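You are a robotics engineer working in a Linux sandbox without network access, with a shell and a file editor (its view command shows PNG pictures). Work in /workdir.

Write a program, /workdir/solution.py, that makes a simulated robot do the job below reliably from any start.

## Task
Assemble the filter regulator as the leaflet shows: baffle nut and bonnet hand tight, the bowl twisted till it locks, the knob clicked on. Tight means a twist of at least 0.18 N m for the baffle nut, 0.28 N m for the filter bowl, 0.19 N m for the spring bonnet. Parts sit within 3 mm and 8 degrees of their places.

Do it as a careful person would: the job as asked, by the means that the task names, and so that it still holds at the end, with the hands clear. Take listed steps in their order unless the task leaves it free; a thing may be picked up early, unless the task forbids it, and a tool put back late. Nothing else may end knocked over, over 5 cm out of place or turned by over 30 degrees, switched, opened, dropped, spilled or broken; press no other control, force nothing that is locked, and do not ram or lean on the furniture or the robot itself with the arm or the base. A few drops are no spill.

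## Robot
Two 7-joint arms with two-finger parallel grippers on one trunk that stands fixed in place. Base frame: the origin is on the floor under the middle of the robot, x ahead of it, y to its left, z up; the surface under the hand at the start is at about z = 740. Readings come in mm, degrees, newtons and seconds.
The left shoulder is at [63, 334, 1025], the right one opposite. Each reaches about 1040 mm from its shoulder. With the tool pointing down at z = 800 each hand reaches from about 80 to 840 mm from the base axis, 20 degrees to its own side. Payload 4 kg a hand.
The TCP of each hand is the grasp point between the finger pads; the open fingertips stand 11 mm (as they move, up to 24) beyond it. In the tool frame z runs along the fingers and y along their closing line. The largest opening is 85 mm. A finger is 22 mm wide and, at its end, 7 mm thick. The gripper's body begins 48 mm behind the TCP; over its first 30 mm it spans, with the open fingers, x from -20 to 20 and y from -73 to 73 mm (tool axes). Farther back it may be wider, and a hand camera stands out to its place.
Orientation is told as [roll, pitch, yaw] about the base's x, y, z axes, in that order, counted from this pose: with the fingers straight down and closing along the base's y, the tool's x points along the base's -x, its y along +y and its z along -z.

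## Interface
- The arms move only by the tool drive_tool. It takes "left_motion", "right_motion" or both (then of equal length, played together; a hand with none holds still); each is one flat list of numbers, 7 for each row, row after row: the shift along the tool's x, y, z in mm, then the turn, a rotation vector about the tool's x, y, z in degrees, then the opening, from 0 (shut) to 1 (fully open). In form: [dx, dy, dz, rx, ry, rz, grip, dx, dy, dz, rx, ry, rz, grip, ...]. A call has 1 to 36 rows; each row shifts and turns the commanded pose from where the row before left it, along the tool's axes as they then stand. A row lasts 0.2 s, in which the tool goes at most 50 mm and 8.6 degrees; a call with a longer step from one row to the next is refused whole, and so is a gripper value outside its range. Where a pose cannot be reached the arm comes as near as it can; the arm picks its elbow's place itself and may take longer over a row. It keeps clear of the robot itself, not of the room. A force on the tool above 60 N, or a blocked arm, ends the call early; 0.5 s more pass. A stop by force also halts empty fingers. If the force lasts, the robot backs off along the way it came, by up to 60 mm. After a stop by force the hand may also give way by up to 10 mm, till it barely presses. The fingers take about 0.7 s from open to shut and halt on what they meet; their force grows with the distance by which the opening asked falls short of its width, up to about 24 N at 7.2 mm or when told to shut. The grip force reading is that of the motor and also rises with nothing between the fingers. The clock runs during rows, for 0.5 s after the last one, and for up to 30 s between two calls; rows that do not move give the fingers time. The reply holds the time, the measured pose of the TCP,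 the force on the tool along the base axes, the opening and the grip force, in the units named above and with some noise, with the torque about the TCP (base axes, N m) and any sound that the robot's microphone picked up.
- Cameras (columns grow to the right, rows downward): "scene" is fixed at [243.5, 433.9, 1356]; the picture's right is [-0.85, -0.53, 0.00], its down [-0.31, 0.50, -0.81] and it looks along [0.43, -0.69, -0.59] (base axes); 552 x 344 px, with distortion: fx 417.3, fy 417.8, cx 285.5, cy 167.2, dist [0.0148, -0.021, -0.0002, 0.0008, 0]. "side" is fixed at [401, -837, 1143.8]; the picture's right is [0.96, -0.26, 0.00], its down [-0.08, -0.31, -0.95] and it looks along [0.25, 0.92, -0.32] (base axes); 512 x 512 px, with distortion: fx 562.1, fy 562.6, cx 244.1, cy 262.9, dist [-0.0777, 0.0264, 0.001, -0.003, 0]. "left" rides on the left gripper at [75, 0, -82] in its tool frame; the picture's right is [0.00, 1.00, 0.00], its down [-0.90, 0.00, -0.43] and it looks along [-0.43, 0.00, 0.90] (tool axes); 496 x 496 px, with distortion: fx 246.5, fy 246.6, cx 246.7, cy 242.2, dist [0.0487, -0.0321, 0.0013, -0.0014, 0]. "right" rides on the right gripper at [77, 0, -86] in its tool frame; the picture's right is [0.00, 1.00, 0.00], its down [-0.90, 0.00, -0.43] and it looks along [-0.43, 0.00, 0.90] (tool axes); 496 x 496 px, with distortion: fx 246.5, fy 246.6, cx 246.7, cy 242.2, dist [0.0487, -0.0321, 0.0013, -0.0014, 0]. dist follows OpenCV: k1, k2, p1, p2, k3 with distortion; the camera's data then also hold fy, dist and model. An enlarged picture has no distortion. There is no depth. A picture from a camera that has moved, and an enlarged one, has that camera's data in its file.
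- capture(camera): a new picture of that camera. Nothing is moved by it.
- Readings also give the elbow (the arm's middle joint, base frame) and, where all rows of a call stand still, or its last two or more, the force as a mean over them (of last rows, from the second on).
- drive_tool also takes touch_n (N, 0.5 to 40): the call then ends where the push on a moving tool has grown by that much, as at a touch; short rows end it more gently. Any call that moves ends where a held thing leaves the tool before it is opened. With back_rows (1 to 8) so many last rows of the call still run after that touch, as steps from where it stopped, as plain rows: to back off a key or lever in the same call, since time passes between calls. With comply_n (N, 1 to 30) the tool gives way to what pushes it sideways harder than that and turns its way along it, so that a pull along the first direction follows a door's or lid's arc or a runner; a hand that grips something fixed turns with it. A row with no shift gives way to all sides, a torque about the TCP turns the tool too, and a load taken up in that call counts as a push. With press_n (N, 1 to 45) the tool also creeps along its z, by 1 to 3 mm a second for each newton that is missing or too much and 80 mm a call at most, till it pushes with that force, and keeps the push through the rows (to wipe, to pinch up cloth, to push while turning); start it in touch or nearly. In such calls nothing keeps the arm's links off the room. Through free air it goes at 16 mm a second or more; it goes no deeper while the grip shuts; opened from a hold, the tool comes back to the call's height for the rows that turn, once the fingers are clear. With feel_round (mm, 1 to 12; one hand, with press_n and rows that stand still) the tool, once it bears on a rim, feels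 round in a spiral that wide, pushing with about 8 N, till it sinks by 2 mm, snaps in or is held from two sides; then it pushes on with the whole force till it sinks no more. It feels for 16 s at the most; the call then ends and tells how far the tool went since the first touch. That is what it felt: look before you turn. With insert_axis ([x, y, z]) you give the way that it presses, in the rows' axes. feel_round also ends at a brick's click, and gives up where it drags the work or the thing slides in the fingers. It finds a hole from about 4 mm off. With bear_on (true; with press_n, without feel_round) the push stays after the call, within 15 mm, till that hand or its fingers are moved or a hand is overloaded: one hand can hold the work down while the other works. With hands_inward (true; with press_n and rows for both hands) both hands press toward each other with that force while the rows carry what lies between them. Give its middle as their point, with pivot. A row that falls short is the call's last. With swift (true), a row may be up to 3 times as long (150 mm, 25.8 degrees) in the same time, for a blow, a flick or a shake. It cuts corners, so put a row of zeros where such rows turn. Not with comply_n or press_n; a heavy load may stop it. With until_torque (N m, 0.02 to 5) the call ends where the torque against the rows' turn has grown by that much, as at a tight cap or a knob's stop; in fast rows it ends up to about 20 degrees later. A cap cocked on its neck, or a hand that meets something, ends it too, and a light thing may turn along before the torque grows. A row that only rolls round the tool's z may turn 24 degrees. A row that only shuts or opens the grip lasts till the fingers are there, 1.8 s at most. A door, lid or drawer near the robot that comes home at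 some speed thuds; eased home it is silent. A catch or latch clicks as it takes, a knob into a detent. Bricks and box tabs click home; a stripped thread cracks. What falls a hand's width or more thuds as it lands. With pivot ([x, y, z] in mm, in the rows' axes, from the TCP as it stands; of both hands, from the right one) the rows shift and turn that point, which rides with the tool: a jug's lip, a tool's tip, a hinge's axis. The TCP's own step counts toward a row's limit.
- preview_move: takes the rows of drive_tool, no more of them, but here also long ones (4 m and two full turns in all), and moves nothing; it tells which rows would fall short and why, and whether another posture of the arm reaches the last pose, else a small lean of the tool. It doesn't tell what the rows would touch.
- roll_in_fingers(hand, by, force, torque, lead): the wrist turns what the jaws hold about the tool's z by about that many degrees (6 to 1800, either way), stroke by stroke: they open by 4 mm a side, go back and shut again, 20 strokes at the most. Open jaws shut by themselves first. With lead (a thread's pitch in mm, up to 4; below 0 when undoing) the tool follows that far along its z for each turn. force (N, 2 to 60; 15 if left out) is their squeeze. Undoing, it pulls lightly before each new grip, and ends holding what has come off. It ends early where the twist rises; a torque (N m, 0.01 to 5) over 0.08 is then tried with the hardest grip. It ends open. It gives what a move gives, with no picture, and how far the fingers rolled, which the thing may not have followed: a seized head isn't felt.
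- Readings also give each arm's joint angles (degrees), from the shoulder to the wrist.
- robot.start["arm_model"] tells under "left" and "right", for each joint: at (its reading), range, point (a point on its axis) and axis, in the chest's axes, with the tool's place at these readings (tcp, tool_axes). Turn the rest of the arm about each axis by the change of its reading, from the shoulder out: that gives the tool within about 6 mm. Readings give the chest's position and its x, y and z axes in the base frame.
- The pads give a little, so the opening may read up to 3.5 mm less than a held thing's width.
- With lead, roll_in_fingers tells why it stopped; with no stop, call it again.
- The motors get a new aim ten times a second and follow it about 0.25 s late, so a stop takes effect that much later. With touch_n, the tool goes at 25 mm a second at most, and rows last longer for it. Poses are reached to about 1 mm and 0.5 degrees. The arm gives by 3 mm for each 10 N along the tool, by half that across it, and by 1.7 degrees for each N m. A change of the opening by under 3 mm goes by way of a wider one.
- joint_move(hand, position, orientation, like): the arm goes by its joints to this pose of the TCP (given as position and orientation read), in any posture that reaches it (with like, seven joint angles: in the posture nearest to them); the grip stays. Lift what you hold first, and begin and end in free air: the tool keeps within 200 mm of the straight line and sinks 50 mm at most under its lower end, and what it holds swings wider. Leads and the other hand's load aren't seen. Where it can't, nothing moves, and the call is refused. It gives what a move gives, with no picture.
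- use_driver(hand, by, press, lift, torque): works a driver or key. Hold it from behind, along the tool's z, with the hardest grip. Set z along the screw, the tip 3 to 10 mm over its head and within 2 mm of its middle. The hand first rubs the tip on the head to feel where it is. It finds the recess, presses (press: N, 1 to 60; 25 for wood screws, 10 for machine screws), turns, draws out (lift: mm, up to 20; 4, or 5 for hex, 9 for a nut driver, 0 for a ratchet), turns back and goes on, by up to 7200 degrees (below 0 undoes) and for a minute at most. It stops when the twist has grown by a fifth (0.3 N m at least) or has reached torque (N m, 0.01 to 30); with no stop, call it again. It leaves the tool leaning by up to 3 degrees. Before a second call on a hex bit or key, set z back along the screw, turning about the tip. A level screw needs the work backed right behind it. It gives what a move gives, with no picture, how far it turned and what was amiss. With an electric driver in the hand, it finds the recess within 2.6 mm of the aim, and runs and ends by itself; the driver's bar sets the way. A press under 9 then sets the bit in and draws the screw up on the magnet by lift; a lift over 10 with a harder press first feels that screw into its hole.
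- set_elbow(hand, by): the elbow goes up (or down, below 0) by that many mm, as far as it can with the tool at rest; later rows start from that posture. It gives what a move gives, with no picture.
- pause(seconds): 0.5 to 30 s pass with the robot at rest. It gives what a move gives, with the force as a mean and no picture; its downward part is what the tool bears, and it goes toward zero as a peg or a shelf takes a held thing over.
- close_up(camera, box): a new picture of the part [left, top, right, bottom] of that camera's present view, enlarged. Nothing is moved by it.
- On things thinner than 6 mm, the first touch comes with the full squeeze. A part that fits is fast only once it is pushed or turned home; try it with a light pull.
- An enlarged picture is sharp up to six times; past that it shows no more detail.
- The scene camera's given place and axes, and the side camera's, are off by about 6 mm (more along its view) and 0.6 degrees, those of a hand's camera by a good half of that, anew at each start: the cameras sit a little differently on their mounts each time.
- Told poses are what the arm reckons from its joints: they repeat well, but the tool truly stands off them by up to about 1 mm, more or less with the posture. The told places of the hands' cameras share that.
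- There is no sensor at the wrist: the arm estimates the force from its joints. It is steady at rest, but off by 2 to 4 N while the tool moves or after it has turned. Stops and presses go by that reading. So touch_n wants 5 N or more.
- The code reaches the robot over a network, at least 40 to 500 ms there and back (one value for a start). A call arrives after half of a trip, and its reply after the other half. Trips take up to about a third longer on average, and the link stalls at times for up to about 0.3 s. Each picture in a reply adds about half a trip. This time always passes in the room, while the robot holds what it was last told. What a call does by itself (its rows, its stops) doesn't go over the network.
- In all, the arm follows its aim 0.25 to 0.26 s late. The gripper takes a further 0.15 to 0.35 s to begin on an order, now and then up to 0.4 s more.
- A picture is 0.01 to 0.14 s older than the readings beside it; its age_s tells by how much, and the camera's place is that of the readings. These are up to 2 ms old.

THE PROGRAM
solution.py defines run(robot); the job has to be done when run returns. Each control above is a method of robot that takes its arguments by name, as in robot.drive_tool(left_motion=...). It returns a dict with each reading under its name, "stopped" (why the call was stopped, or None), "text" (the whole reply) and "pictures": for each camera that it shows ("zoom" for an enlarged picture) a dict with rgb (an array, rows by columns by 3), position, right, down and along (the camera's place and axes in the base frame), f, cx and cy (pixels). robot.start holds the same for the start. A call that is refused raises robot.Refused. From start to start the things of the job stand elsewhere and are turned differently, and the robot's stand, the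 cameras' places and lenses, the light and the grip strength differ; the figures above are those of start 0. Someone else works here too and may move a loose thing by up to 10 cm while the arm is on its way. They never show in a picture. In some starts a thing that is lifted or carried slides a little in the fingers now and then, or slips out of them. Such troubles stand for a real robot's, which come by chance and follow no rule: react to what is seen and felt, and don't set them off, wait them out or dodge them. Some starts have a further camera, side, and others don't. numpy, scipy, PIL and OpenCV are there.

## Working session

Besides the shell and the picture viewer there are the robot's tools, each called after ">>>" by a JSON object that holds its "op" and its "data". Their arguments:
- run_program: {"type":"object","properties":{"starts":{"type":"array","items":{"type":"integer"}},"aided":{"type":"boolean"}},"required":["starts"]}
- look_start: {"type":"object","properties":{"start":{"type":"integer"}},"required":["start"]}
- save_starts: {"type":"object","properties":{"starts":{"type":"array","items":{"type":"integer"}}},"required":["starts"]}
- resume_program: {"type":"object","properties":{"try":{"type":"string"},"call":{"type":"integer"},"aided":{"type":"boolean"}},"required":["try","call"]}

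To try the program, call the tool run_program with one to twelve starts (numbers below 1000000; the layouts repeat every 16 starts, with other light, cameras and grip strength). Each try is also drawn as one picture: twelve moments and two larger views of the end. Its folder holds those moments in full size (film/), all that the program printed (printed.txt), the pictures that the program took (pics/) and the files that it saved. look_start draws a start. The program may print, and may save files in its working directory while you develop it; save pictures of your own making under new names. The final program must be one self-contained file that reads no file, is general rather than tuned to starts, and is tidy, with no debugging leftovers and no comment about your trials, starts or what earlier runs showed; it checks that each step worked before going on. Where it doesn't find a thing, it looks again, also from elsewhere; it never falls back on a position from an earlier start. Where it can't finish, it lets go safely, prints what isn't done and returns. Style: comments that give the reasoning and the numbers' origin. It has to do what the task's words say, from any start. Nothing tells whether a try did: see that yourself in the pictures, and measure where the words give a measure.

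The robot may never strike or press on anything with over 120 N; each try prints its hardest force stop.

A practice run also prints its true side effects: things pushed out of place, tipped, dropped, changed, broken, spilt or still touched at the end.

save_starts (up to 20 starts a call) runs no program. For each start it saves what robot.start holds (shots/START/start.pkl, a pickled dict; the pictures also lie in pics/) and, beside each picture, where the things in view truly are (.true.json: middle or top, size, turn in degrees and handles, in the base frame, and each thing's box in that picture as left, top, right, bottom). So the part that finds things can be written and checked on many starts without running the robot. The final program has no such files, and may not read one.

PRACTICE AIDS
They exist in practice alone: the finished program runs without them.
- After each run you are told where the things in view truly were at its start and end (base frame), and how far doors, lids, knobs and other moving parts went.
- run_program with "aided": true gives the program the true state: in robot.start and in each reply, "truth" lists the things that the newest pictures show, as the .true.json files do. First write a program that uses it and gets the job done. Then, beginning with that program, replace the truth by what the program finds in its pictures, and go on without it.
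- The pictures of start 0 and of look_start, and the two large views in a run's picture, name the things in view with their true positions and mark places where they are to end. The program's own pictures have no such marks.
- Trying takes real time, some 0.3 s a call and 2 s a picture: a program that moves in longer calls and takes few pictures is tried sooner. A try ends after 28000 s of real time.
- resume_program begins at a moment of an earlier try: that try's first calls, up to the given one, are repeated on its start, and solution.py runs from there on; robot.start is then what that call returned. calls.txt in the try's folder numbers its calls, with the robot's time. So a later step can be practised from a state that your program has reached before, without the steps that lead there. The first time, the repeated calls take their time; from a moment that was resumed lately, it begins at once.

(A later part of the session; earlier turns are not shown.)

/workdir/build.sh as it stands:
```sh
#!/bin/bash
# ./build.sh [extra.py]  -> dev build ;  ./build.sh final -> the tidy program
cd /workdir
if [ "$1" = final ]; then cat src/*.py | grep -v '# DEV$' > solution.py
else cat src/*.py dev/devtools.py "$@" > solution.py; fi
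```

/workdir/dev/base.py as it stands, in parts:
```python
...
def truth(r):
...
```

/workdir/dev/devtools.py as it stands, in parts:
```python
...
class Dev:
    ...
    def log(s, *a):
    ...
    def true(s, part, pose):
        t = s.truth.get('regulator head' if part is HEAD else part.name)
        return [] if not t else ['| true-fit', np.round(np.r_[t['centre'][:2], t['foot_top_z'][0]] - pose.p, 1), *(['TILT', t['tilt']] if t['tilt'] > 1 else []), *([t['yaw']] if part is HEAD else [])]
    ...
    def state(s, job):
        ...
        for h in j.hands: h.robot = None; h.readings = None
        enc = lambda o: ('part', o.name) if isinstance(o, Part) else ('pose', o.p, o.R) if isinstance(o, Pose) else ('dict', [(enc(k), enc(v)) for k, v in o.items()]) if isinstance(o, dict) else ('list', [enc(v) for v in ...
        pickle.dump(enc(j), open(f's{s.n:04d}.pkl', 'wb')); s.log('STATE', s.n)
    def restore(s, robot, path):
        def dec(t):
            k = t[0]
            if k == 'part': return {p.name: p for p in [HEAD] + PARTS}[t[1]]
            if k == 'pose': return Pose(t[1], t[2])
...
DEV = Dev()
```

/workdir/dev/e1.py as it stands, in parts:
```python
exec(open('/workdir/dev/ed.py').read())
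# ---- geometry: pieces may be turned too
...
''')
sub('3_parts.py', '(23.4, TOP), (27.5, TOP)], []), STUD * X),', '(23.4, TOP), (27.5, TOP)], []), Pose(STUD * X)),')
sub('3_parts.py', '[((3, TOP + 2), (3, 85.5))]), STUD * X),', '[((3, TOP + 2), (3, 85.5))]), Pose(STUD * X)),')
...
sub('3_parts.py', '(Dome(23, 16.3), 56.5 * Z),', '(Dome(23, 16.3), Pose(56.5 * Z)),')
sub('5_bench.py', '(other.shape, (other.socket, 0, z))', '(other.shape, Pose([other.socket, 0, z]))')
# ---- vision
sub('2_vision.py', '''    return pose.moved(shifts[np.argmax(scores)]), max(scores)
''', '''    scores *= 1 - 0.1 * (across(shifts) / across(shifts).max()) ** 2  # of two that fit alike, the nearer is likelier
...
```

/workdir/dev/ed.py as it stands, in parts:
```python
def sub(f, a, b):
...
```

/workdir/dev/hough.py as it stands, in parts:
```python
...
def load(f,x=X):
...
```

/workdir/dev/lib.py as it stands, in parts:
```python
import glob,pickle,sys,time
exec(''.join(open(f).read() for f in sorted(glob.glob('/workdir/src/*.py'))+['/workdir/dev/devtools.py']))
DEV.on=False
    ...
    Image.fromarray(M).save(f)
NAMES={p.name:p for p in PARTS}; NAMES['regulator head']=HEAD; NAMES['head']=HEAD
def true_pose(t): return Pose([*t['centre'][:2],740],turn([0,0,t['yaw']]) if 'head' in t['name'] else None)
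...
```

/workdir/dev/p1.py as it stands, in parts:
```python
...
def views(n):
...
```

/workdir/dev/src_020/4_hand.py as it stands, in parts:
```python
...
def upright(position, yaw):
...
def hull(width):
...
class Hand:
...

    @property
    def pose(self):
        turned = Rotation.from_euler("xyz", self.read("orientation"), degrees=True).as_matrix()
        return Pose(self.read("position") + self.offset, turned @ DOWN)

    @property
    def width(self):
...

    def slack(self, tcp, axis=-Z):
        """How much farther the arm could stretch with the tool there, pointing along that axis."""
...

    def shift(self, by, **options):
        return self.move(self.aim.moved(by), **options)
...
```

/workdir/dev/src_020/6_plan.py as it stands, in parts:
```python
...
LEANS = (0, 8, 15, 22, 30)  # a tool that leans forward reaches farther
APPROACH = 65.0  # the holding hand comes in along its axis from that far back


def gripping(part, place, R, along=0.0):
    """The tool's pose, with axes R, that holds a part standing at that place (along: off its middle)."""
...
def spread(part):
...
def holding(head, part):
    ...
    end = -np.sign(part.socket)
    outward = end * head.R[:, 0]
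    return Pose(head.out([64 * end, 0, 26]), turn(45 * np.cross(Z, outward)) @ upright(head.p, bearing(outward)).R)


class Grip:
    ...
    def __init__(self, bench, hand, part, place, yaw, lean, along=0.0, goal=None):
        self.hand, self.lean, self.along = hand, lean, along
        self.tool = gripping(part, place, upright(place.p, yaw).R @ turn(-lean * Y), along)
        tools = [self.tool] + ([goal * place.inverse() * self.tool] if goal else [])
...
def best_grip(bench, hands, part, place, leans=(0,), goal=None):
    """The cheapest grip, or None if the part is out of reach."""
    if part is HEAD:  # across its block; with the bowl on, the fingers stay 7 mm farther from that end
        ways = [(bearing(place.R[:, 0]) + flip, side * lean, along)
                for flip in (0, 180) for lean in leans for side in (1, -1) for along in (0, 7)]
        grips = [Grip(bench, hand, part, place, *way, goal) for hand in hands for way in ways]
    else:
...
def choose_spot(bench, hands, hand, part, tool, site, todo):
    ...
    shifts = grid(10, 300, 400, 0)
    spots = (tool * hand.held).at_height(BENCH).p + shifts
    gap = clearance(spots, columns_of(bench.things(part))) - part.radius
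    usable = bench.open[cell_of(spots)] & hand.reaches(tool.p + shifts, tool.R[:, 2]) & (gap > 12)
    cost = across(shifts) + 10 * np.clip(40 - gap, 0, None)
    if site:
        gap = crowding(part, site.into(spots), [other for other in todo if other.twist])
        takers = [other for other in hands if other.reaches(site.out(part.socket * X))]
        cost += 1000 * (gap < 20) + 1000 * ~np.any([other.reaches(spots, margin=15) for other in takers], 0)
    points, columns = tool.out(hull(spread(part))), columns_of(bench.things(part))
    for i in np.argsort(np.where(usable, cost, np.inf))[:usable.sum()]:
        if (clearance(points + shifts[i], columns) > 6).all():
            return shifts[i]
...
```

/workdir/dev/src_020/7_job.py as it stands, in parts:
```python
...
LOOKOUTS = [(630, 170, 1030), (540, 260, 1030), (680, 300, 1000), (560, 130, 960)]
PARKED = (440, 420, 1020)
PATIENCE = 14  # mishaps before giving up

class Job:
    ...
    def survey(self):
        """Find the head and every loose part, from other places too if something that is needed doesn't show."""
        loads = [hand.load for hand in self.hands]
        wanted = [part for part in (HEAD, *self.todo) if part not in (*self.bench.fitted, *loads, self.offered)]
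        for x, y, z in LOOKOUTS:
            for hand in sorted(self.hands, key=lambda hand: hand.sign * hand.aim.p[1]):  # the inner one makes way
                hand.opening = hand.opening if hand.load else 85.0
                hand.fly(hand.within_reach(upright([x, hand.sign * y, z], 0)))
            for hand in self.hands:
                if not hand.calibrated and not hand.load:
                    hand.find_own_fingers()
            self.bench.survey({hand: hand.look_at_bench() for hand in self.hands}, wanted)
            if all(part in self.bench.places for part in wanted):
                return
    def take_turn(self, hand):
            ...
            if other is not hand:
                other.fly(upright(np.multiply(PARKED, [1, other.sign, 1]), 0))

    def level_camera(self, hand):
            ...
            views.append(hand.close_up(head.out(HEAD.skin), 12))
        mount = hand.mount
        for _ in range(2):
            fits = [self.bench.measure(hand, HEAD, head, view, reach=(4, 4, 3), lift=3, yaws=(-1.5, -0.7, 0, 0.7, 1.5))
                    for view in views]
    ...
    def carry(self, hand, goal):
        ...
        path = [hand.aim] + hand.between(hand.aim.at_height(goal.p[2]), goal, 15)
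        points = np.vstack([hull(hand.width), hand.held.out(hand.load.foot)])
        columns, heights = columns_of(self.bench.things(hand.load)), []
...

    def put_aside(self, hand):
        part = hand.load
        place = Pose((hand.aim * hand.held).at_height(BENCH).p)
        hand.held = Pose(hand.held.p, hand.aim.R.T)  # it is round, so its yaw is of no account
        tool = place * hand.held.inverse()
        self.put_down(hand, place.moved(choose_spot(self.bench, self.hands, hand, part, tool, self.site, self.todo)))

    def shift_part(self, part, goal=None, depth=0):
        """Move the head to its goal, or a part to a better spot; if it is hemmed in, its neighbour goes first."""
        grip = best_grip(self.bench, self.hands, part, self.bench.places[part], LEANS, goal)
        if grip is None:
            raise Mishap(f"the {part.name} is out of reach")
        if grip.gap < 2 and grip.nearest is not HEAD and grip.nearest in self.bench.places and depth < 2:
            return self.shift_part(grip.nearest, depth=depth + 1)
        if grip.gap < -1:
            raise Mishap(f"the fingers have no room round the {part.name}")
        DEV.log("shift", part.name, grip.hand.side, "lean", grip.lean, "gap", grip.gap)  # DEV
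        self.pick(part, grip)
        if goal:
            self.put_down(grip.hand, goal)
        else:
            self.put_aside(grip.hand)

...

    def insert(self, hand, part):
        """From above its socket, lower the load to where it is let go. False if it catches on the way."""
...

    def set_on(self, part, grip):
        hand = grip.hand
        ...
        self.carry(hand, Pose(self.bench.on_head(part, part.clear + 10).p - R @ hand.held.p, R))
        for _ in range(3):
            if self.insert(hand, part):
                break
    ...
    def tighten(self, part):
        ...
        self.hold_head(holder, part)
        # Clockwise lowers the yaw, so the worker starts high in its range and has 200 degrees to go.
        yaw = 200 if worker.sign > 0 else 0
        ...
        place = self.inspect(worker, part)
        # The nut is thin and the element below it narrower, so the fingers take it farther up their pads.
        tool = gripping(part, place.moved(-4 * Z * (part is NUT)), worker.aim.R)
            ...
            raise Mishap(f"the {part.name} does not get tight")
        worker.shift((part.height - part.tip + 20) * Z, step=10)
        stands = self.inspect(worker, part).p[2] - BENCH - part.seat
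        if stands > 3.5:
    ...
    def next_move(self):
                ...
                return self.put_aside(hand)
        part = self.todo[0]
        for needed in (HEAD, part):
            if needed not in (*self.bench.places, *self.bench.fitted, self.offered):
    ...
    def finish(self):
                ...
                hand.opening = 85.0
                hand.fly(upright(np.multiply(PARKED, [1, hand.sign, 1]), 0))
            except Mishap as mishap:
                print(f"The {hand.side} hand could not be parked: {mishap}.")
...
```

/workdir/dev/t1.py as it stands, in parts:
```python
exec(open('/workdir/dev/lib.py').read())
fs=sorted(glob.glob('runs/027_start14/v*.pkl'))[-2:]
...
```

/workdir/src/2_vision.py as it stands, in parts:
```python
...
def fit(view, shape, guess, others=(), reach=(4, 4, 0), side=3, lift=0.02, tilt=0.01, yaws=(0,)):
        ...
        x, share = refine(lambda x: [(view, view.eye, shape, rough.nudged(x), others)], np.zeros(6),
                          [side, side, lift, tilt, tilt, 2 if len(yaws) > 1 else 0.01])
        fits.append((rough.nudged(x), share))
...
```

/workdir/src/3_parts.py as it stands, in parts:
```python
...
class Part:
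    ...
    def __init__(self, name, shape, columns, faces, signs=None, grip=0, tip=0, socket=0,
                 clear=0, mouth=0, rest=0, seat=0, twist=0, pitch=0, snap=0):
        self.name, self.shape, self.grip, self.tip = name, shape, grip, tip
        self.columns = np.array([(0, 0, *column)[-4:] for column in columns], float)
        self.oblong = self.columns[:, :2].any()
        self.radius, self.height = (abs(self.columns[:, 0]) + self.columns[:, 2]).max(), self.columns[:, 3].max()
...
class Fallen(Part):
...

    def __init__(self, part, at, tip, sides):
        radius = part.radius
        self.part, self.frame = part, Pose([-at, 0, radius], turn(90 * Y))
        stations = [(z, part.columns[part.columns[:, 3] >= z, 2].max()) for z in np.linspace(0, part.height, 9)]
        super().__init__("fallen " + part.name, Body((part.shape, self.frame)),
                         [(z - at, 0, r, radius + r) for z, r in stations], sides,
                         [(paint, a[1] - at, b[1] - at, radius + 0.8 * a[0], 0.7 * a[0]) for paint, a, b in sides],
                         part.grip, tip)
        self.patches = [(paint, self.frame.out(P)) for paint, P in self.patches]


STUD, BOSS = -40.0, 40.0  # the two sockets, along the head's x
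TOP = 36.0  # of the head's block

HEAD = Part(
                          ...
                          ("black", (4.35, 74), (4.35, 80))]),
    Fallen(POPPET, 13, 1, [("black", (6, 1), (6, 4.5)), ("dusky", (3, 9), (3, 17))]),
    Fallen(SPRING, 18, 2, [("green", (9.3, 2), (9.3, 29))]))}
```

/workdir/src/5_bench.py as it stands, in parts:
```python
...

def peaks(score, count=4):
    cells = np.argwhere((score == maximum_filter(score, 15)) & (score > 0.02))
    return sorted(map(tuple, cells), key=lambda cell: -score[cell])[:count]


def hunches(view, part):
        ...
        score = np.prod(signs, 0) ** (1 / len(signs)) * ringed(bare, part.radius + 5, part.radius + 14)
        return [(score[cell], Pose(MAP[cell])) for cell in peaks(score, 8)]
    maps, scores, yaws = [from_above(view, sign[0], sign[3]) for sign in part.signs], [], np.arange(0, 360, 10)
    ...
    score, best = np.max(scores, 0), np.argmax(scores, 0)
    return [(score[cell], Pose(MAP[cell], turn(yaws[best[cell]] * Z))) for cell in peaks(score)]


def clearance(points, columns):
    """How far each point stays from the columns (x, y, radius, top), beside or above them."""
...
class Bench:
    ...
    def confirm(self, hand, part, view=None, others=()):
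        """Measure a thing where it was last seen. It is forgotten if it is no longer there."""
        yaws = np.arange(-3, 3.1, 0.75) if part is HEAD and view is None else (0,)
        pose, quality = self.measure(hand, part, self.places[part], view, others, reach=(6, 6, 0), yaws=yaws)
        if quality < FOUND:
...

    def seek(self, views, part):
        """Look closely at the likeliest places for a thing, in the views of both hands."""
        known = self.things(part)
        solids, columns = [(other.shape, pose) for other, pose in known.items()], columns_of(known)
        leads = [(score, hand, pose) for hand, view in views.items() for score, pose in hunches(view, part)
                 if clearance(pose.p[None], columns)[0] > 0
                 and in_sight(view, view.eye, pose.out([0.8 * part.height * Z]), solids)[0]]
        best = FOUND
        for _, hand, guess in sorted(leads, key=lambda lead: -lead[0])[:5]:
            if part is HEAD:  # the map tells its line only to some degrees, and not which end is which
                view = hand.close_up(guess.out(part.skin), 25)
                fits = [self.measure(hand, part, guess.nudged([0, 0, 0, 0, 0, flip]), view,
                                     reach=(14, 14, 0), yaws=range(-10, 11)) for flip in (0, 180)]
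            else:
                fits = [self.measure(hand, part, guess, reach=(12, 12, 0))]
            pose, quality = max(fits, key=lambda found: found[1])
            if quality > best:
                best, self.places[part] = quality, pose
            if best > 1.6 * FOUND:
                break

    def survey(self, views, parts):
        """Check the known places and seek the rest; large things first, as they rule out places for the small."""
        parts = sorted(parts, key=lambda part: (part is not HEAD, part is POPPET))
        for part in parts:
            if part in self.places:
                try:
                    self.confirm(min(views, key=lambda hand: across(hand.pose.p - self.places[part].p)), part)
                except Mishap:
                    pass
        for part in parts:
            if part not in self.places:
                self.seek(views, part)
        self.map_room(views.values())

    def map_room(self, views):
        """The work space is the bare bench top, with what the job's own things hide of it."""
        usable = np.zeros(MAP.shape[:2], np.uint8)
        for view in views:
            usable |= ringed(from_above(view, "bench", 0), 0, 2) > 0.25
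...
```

View /workdir/pics/m1.png

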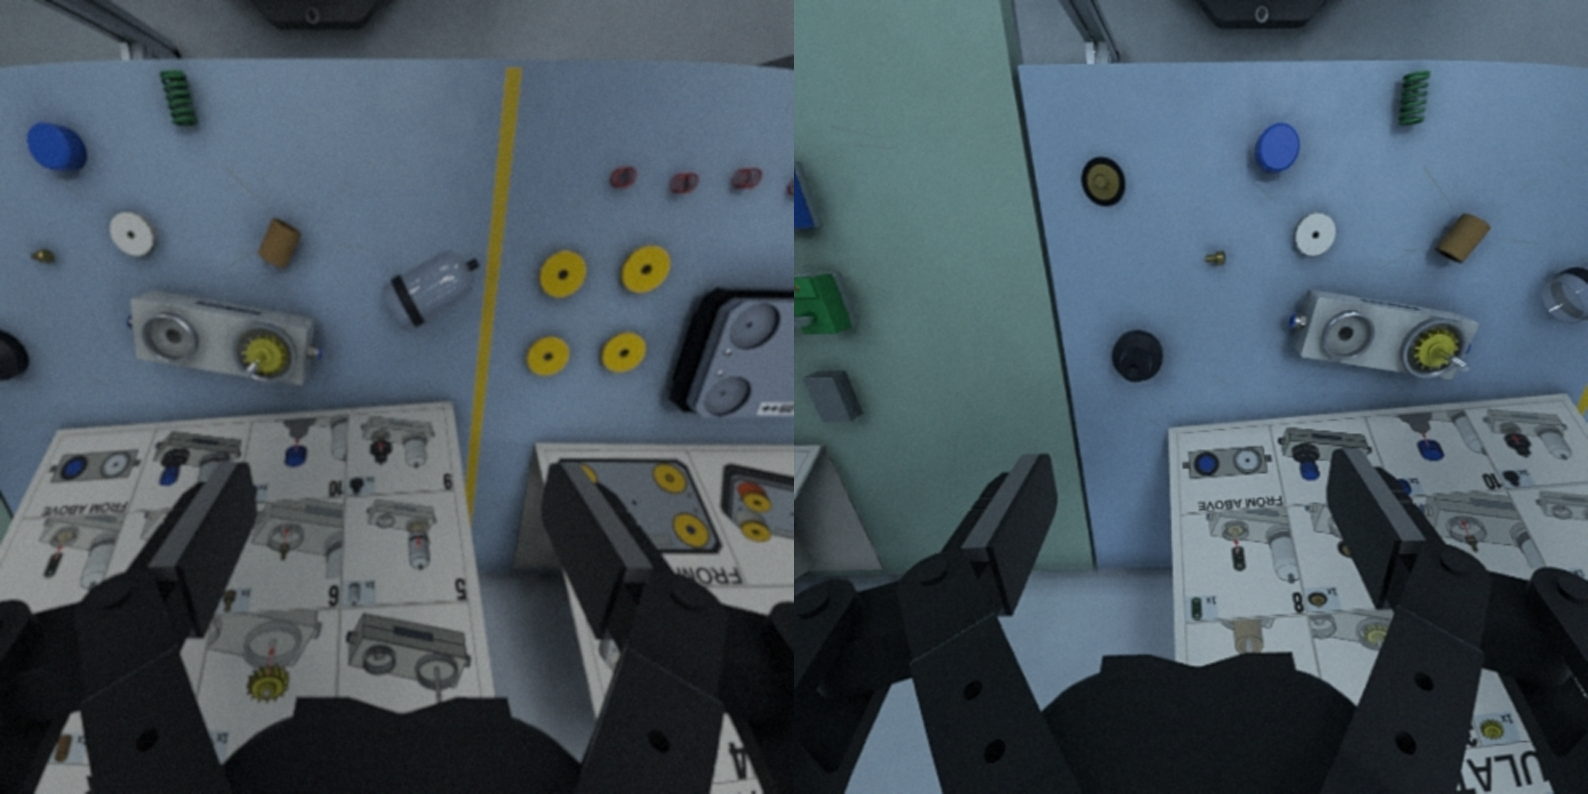

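```bash
cd /workdir; cat > dev/e2.py <<'E'
exec(open('/workdir/dev/ed.py').read())
sub('3_parts.py', '''        self.name, self.shape, self.grip, self.tip = name, shape, grip, tip
''', '''        self.name, self.shape, self.grip, self.tip, self.standing = name, shape, grip, tip, self
''')
between('3_parts.py', '    def __init__(self, part, at, tip, sides):', '\n\nSTUD, BOSS', '''    def __init__(self, part, at, tip, sides):
        frame = Pose([-at, 0, part.radius], turn(90 * Y))
        stations = [(z, part.columns[part.columns[:, 3] >= z, 2].max()) for z in np.linspace(0, part.height, 9)]
        strips = [(paint, a[1] - at, b[1] - at, part.radius + 0.8 * a[0], 0.7 * a[0]) for paint, a, b in sides]
        super().__init__("fallen " + part.name, Body((part.shape, frame)),
                         [(z - at, 0, r, part.radius + r) for z, r in stations], sides, strips, part.grip, tip)
        self.standing, self.frame = part, frame
        self.patches = [(paint, frame.out(P)) for paint, P in self.patches]
''')
sub('3_parts.py', '''Fallen(POPPET, 13, 1, [("black", (6, 1), (6, 4.5)), ("dusky", (3, 9), (3, 17))]),''',
 '''Fallen(POPPET, 11, 1, [("dusky", (6, 1), (6, 5)), ("dusky", (3, 9), (3, 17))]),''')
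sub('2_vision.py', '''[side, side, lift, tilt, tilt, 2 if len(yaws) > 1 else 0.01])''', '''[side, side, lift, tilt, tilt, max(0.01, np.ptp(yaws) / 3)])''')
sub('5_bench.py', '''for cell in peaks(score)]''', '''for cell in peaks(score)]''')
sub('5_bench.py', '''def peaks(score, count=4):
    cells = np.argwhere((score == maximum_filter(score, 15)) & (score > 0.02))
    return sorted(map(tuple, cells), key=lambda cell: -score[cell])[:count]
''', '''def peaks(score):
    cells = np.argwhere((score == maximum_filter(score, 15)) & (score > 0.02))
    return sorted(map(tuple, cells), key=lambda cell: -score[cell])[:12]
''')
sub('5_bench.py', 'peaks(score, 8)', 'peaks(score)')
sub('5_bench.py', '''def clearance(points''', '''def yaws_to_try(part, count):
    """Turns either way of a guess, in steps that move the ends of an oblong thing by 1.3 mm."""
    return np.arange(-count, count + 1) * np.degrees(2.6 / np.ptp(part.columns[:, 0])) if part.oblong else (0,)


def clearance(points''')
sub('5_bench.py', '''        yaws = np.arange(-3, 3.1, 0.75) if part is HEAD and view is None else (0,)
''', '''        yaws = yaws_to_try(part, 4 if view is None else 0)  # a picture taken for another purpose shows too little
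''')
between('5_bench.py', '    def seek(self', '    def map_room', '''    def seek(self, views, part):
        """Look closely at the likeliest places for a thing, in the views of both hands: (quality, thing, pose)."""
        known = self.things(part)
        solids, columns = [(other.shape, pose) for other, pose in known.items()], columns_of(known)
        leads = [(score, hand, pose) for hand, view in views.items() for score, pose in hunches(view, part)
                 if clearance(pose.p[None], columns)[0] > 0
                 and in_sight(view, view.eye, pose.out([0.8 * part.height * Z]), solids)[0]]
        best = (0, part, None)
        for _, hand, guess in sorted(leads, key=lambda lead: -lead[0])[:5]:
            view = hand.close_up(guess.out(part.skin), 25 if part is HEAD else 12)
            for flip in (0, 180)[:1 + part.oblong]:  # the map tells its line only roughly, and not which end is which
                pose, quality = self.measure(hand, part, guess.nudged([0, 0, 0, 0, 0, flip]), view,
                                             reach=(13, 13, 0), yaws=yaws_to_try(part, 10))
                best = max(best, (quality, part, pose), key=lambda found: found[0])
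            if best[0] > 1.6 * FOUND:
                break
        return best

    def knows(self, part):
        return part in self.places or FALLEN.get(part) in self.places

    def survey(self, views, parts):
        """Check the known places and seek the rest; large things first, as they rule out places for the small."""
        for part, place in list(self.places.items()):
            try:
                self.confirm(min(views, key=lambda hand: across(hand.pose.p - place.p)), part)
            except Mishap:
                pass
        for part in sorted(parts, key=lambda part: (part is not HEAD, part is POPPET)):
            if not self.knows(part):
                finds = [self.seek(views, part)]
                if part in FALLEN and (finds[0][0] < FOUND or any(grip.part.standing is part for grip in self.failed)):
                    finds.append(self.seek(views, FALLEN[part]))
                quality, thing, pose = max(finds, key=lambda found: found[0])
                if quality > FOUND:
                    self.places[thing] = pose
        self.map_room(views.values())

''')
sub('3_parts.py', 'self.oblong = self.columns[:, :2].any()', 'self.oblong = bool(self.columns[:, 0].any())')
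# ---- plan
sub('6_plan.py', '''APPROACH = 65.0''', '''STEEP = 50  # the lean at which a fallen part is taken: the gripper's body then stays 20 mm off the bench
APPROACH = 65.0''')
sub('6_plan.py', '''def gripping(part, place, R''', '''def leaning(yaw, lean):
    """The tool's axes at that yaw, with the fingers swung away from the camera's side by lean."""
    return upright((0, 0, 0), yaw).R @ turn(-lean * Y)


def gripping(part, place, R''')
sub('6_plan.py', 'upright(place.p, yaw).R @ turn(-lean * Y), along)', 'leaning(yaw, lean), along)')
sub('6_plan.py', '''    return Pose(head.out([64 * end, 0, 26]), turn(45 * np.cross(Z, outward)) @ upright(head.p, bearing(outward)).R)
''', '''    return Pose(head.out([64 * end, 0, 26]), leaning(bearing(end * head.R[:, 0]), -45))
''')
sub('6_plan.py', '''    outward = end * head.R[:, 0]
''', '')
between('6_plan.py', '    if part is HEAD:  # across its block', '        grips = [Grip(bench, hand, part, place, *way', '''    if part.oblong:  # across it; off the middle, the fingers pass the bowl on the head and a fallen poppet's foot
        ways = [(bearing(place.R[:, 0]) + flip, side * lean, along) for flip in (0, 180) for lean in leans
                for side in (1, -1) for along in ((0, 7) if part is HEAD else (9,))]
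''')
sub('6_plan.py', '''    spots = (tool * hand.held).at_height(BENCH).p + shifts
''', '''    place = tool * hand.held
    spots = place.p + shifts
''')
sub('6_plan.py', '''        gap = crowding(part, site.into(spots), [other for other in todo if other.twist])
''', '''        gap = crowding(part.standing, site.into(spots), [other for other in todo if other.twist])
''')
sub('6_plan.py', '''    points, columns = tool.out(hull(spread(part))), columns_of(bench.things(part))
''', '''    tools = [tool] if part is part.standing else [tool, gripping(part, place, leaning(180, -STEEP))]
    points, columns = np.vstack([tool.out(hull(spread(part))) for tool in tools]), columns_of(bench.things(part))
''')
sub('6_plan.py', '''points + shifts[i], columns) > 6).all():''', '''points + shifts[i], columns) > 9).all():''')
sub('6_plan.py', '''    if site:
''', '''    if site and part is not HEAD:
''')
# ---- job
sub('7_job.py', '''        loads = [hand.load for hand in self.hands]
''', '''        loads = [hand.load.standing for hand in self.hands if hand.load]
''')
sub('7_job.py', 'if all(part in self.bench.places for part in wanted):', 'if all(self.bench.knows(part) for part in wanted):')
sub('7_job.py', '''        mount = hand.mount
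        for _ in range(2):
''', '''        head, mount = self.bench.confirm(hand, HEAD, views[1]), hand.mount
        for _ in range(2):
''')
sub('7_job.py', 'hand.held.out(hand.load.foot)])', 'hand.held.out(hand.load.skin)])')
between('7_job.py', '    def put_aside', '    def shift_part', '''    def put_aside(self, hand):
        """Put the load on a free spot, level as it was taken; a fallen part gets its top toward the robot."""
        part = hand.load
        heading = -hand.yaw_of(hand.held.inverse()) if part is part.standing else 180
        place = Pose((hand.aim * hand.held).at_height(BENCH).p, turn(heading * Z))
        tool = place * hand.held.inverse()
        self.put_down(hand, place.moved(choose_spot(self.bench, self.hands, hand, part, tool, self.site, self.todo)))

    def stand_up(self, fallen):
        """Taken over its top end by a steeply leaning tool, a fallen part comes upright with half a roll."""
        place = self.bench.places[fallen]
        heading = bearing(place.R[:, 0])
        grip = min((Grip(self.bench, hand, fallen, place, heading, -STEEP) for hand in self.hands),
                   key=lambda grip: grip.cost)
        if abs(heading) < 155 or grip.cost == np.inf or grip.gap < 3:  # toward the robot the bench is free
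            return self.shift_part(fallen)
        DEV.log("shift steep", fallen.name, grip.hand.side, "gap", grip.gap)  # DEV
        self.pick(fallen, grip)
        grip.hand.load, grip.hand.held = fallen.standing, grip.hand.held * fallen.frame
        self.put_aside(grip.hand)

''')
between('7_job.py', '    def insert(self', '    def set_on', '''    def push_home(self, hand, part):
        """Lower the load slowly, so that the chamfers can guide it, to where it is let go. False if it catches."""
        bears = part.twist or part.rest == part.seat  # the others drop the last bit
        # The force reading may end the first push early. The arm gives by 4 mm before the knob's catch takes.
        for push, beyond in ((6, 3 * bool(bears)), (part.snap or 6, 8 * bool(part.snap))):
            self.lower(hand, part, part.rest - beyond, 0.3, step=1.5, touch_n=push)
            if self.foot_height(hand) < part.rest + 1 and (hand.heard or not part.snap):
                break
        DEV.log("foot at", self.foot_height(hand), hand.heard)  # DEV
        return self.foot_height(hand) < part.rest + 2

    def insert(self, hand, part):
        """Take the load from above its socket into it. False if it does not go in."""
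        self.line_up(hand, part)
        if self.foot_height(hand) > part.mouth + 14:
            self.lower(hand, part, part.clear + 4)
            if self.lower(hand, part, part.mouth + 7, 0.5, step=5, touch_n=6):
                return False
            self.line_up(hand, part)
        for gap in (5, 3.5, 2):  # the joints stick by some tenths of a mm, so the aim is mended while they move
            self.lower(hand, part, part.mouth + gap, 0.6)
        hand.heard = ""
        if self.push_home(hand, part):
            return True
        hand.call("drive_tool", **{f"{hand.side}_motion": [0.0] * 21}, press_n=5, feel_round=3)
        hand.aim = hand.pose
        if self.foot_height(hand) < part.mouth - 3:  # it is in, and may have drawn the head along
            drawn = (hand.pose * hand.held).at_height(BENCH).p - self.bench.on_head(part, 0).at_height(BENCH).p
            self.bench.places[HEAD] = self.bench.places[HEAD].moved(drawn)
        return self.push_home(hand, part)

''')
sub('7_job.py', '''        for _ in range(3):
            if self.insert''', '''        for _ in range(2):
            if self.insert''')
between('7_job.py', '        # Clockwise lowers the yaw', '        # The nut is thin', '''        # Facing away from the robot, the camera sees the dark parts against the light bench.
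        over = upright(self.bench.on_head(part, part.rest + part.height + 30).p, 0)
        worker.opening = spread(part) + 10
        worker.fly(over)
        place = self.inspect(worker, part)
        yaw = 200 if worker.sign > 0 else 0  # clockwise lowers the yaw, so it starts with 200 degrees to go
        worker.move(upright(over.p, yaw))
''')
sub('7_job.py', '''        worker.shift((part.height - part.tip + 20) * Z, step=10)
''', '''        worker.move(worker.aim.at_height(over.p[2]), step=10)
        worker.opening = spread(part) + 10
        worker.move(over)
''')
sub('7_job.py', '''        part = self.todo[0]
        for needed''', '''        for fallen in FALLEN.values():
            if fallen in self.bench.places:
                return self.stand_up(fallen)
        part = self.todo[0]
        for needed''')
sub('7_job.py', '''                other.fly(upright(np.multiply(PARKED, [1, other.sign, 1]), 0))
''', '''                other.park()
''')
sub('7_job.py', '''                hand.fly(upright(np.multiply(PARKED, [1, hand.sign, 1]), 0))
''', '''                hand.park()
''')
sub('7_job.py', 'PARKED = (440, 420, 1020)\n', '')
sub('7_job.py', '''        for x, y, z in LOOKOUTS:
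''', '''        for hand in self.hands:
            if hand.flipped:
                hand.park()
        for x, y, z in LOOKOUTS:
''')
sub('4_hand.py', '''    def shift(self, by''', '''    def park(self):
        """Go out of the other hand's way. There is room there to undo a flipped wrist, too."""
        self.fly(upright([440, 420 * self.sign, 1020], 0))
        if self.flipped:
            self.call("joint_move", hand=self.side, position=list(self.read("position")), orientation=[0, 0, 0],
                      like=list(self.robot.start[f"{self.side}_joint angles"]))
            self.aim = self.pose

    def shift(self, by''')
sub('4_hand.py', '''    def slack(self''', '''    @property
    def flipped(self):
        """After a steep lean the wrist may be bent the other way, which would shift the range of the yaw."""
        return self.read("joint angles")[5] < 0

    def slack(self''')
sub('/workdir/dev/devtools.py', "('part', o.name)", "('part', o.name)")
sub('/workdir/dev/devtools.py', "for p in [HEAD] + PARTS}", "for p in [HEAD, *PARTS, *FALLEN.values()]}")
sub('/workdir/dev/devtools.py', "t = s.truth.get('regulator head' if part is HEAD else part.name)", "t = s.truth.get('regulator head' if part is HEAD else part.standing.name)\n        if t and part is not part.standing: return ['| true-fit', np.round(np.array(t['centre']) - (pose * part.frame).out(part.standing.height / 2 * Z), 1), 'TILT', t['tilt'], 'heading', round(bearing(pose.R[:, 0]))]")
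sub('/workdir/dev/lib.py', "NAMES={p.name:p for p in PARTS};", "NAMES={p.name:p for p in [*PARTS,*FALLEN.values()]};")
E
python3 dev/e2.py; cat > dev/x4.py <<'E'

def run(robot):
    job = DEV.restore(robot, STATE)
    class Stop(Exception): pass
    def stop(*a): raise Stop
    global choose_site
    choose_site = stop
    try: job.work()
    except Stop: print('all upright')
E
echo "STATE='/workdir/runs/027_start14/s0333.pkl'" > dev/st.py; ./build.sh dev/st.py dev/x4.py; python3 -c "
exec(open('dev/lib.py').read())
h=Pose([1,2,3],turn(70*Z))
for p in (NUT,BONNET):
    o=-np.sign(p.socket)*h.R[:,0]; print(np.abs(holding(h,p).R-turn(45 * np.cross(Z, o)) @ upright(h.p, bearing(o)).R).max())"
```

```text
Traceback (most recent call last):
  File "<string>", line 2, in <module>
    exec(open('dev/lib.py').read())
    ~~~~^^^^^^^^^^^^^^^^^^^^^^^^^^^
  File "<string>", line 2, in <module>
    exec(open('dev/lib.py').read())
    ~~~~^^^^^^^^^^^^^^^^^^^^^^^^^^^
  File "<string>", line 495, in <module>
AttributeError: 'Fallen' object has no attribute 'part'
```

>>> {"op": "resume_program", "data": {"try": "027_start14", "call": 333, "aided": true}}

```text
start 14: the program crashed; ended at 573 s after 0 calls; force stops 0; side effects: none; picture: runs/028_start14/film.png
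truly, at the start (base frame, mm): regulator head middle [680.0, 19.0, 783.0], turned -91.0 degrees; swirl ring middle [521.0, 95.0, 746.0], turned 40.0 degrees; filter element middle [602.0, 58.0, 756.0], turned 108.0 degrees; valve poppet middle [659.0, -141.0, 749.0], turned -152.0 degrees; diaphragm middle [539.0, -238.0, 748.0], turned -13.0 degrees; range spring middle [506.0, 3.0, 756.0], turned -117.0 degrees; baffle nut middle [582.0, -57.0, 745.0], turned 165.0 degrees; filter bowl middle [599.0, 118.0, 781.0], turned 88.0 degrees; spring bonnet middle [687.0, -219.0, 765.0], turned -176.0 degrees; setting knob middle [518.0, -97.0, 751.0], turned 98.0 degrees; switching valve middle [545.0, -498.0, 773.0], turned -90.0 degrees; coil spring middle [538.0, 350.0, 747.0], turned 120.0 degrees; switching valve middle [633.0, -498.0, 773.0], turned -90.0 degrees; cylinder cap middle [614.0, 316.0, 744.0], turned -55.0 degrees; switching valve middle [545.0, -562.0, 773.0], turned -90.0 degrees; coil spring middle [542.0, 400.0, 747.0], turned 50.0 degrees
truly, at the end (base frame, mm): regulator head middle [670.0, 11.0, 783.0], turned -100.0 degrees; swirl ring middle [678.0, 51.0, 782.0], turned 28.0 degrees; filter element middle [587.0, 68.0, 753.0], turned -120.0 degrees; valve poppet middle [600.0, -144.0, 745.0], turned -11.0 degrees; diaphragm middle [539.0, -238.0, 748.0], turned -13.0 degrees; range spring middle [487.0, 5.0, 750.0], turned 94.0 degrees; baffle nut middle [582.0, -57.0, 745.0], turned 165.0 degrees; filter bowl middle [621.0, 201.0, 763.0], turned -150.0 degrees; spring bonnet middle [692.0, -220.0, 765.0], turned 179.0 degrees; setting knob middle [518.0, -97.0, 751.0], turned 98.0 degrees; cylinder cap middle [614.0, 316.0, 744.0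], turned -55.0 degrees; cylinder cap middle [692.0, 316.0, 744.0], turned 15.0 degrees; regulator leaflet middle [856.0, 25.0, 873.0], turned -85.0 degrees; coil spring middle [538.0, 350.0, 747.0], turned 120.0 degrees; cylinder cap middle [610.0, 388.0, 744.0], turned -90.0 degrees; cylinder cap middle [688.0, 388.0, 744.0], turned -20.0 degrees
Traceback (most recent call last):
  File "solution.py", line 495, in <module>
    FALLEN = {fallen.part: fallen for fallen in (
              ^^^^^^^^^^^
AttributeError: 'Fallen' object has no attribute 'part'
```

```bash
cd /workdir; sed -i 's/{fallen.part: fallen/{fallen.standing: fallen/' src/3_parts.py; ./build.sh dev/st.py dev/x4.py; python3 -c "
exec(open('dev/lib.py').read())
h=Pose([1,2,3],turn(70*Z))
for p in (NUT,BONNET):
    o=-np.sign(p.socket)*h.R[:,0]; print(np.abs(holding(h,p).R-turn(45 * np.cross(Z, o)) @ upright(h.p, bearing(o)).R).max())"; python3 -m pyflakes solution.py 2>&1 | head
```

```text
1.1102230246251565e-16
2.220446049250313e-16
python3.13: No module named pyflakes
```

>>> {"op": "resume_program", "data": {"try": "027_start14", "call": 333, "aided": true}}

```text
start 14: the program ran to its end; ended at 2944 s after 1340 calls; force stops 0; side effects: none; picture: runs/029_start14/film.png
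truly, at the start (base frame, mm): regulator head middle [680.0, 19.0, 783.0], turned -91.0 degrees; swirl ring middle [521.0, 95.0, 746.0], turned 40.0 degrees; filter element middle [602.0, 58.0, 756.0], turned 108.0 degrees; valve poppet middle [659.0, -141.0, 749.0], turned -152.0 degrees; diaphragm middle [539.0, -238.0, 748.0], turned -13.0 degrees; range spring middle [506.0, 3.0, 756.0], turned -117.0 degrees; baffle nut middle [582.0, -57.0, 745.0], turned 165.0 degrees; filter bowl middle [599.0, 118.0, 781.0], turned 88.0 degrees; spring bonnet middle [687.0, -219.0, 765.0], turned -176.0 degrees; setting knob middle [518.0, -97.0, 751.0], turned 98.0 degrees; switching valve middle [545.0, -498.0, 773.0], turned -90.0 degrees; coil spring middle [538.0, 350.0, 747.0], turned 120.0 degrees; switching valve middle [633.0, -498.0, 773.0], turned -90.0 degrees; cylinder cap middle [614.0, 316.0, 744.0], turned -55.0 degrees; switching valve middle [545.0, -562.0, 773.0], turned -90.0 degrees; coil spring middle [542.0, 400.0, 747.0], turned 50.0 degrees
truly, at the end (base frame, mm): regulator head middle [670.0, 11.0, 783.0], turned -100.0 degrees; swirl ring middle [678.0, 51.0, 782.0], turned 28.0 degrees; filter element middle [597.0, 68.0, 756.0], turned 107.0 degrees; valve poppet middle [600.0, -144.0, 745.0], turned -11.0 degrees; diaphragm middle [539.0, -238.0, 748.0], turned -13.0 degrees; range spring middle [503.0, 6.0, 756.0], turned -101.0 degrees; baffle nut middle [582.0, -57.0, 745.0], turned 165.0 degrees; filter bowl middle [621.0, 201.0, 763.0], turned -150.0 degrees; spring bonnet middle [692.0, -220.0, 765.0], turned 179.0 degrees; setting knob middle [518.0, -97.0, 751.0], turned 98.0 degrees; coil spring middle [538.0, 450.0, 747.0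], turned -20.0 degrees; coil spring middle [542.0, 400.0, 747.0], turned 50.0 degrees; switching valve middle [545.0, -498.0, 773.0], turned -90.0 degrees; coil spring middle [538.0, 350.0, 747.0], turned 120.0 degrees; coil spring middle [542.0, 500.0, 747.0], turned -90.0 degrees; switching valve middle [545.0, -562.0, 773.0], turned -90.0 degrees
Looking again: the fallen filter bowl is not where it was.
Looking again: the fallen filter bowl is not where it was.
Looking again: the fallen filter bowl is not where it was.
Looking again: the fallen filter bowl is not where it was.
Looking again: the fallen filter bowl is not where it was.
Looking again: the fallen filter bowl is not where it was.
Looking again: the fallen filter bowl is not where it was.
Looking again: the fallen filter bowl is not where it was.
Looking again: the fallen filter bowl is not where it was.
Looking again: the fallen filter bowl is not where it was.
Looking again: the fallen filter bowl is not where it was.
Looking again: the fallen filter bowl is not where it was.
Looking again: the fallen filter bowl is not where it was.
Looking again: the fallen filter bowl is not where it was.
Looking again: the fallen filter bowl is not where it was.
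Not done: filter element, baffle nut, filter bowl, valve poppet, diaphragm, range spring, spring bonnet, setting knob.
```

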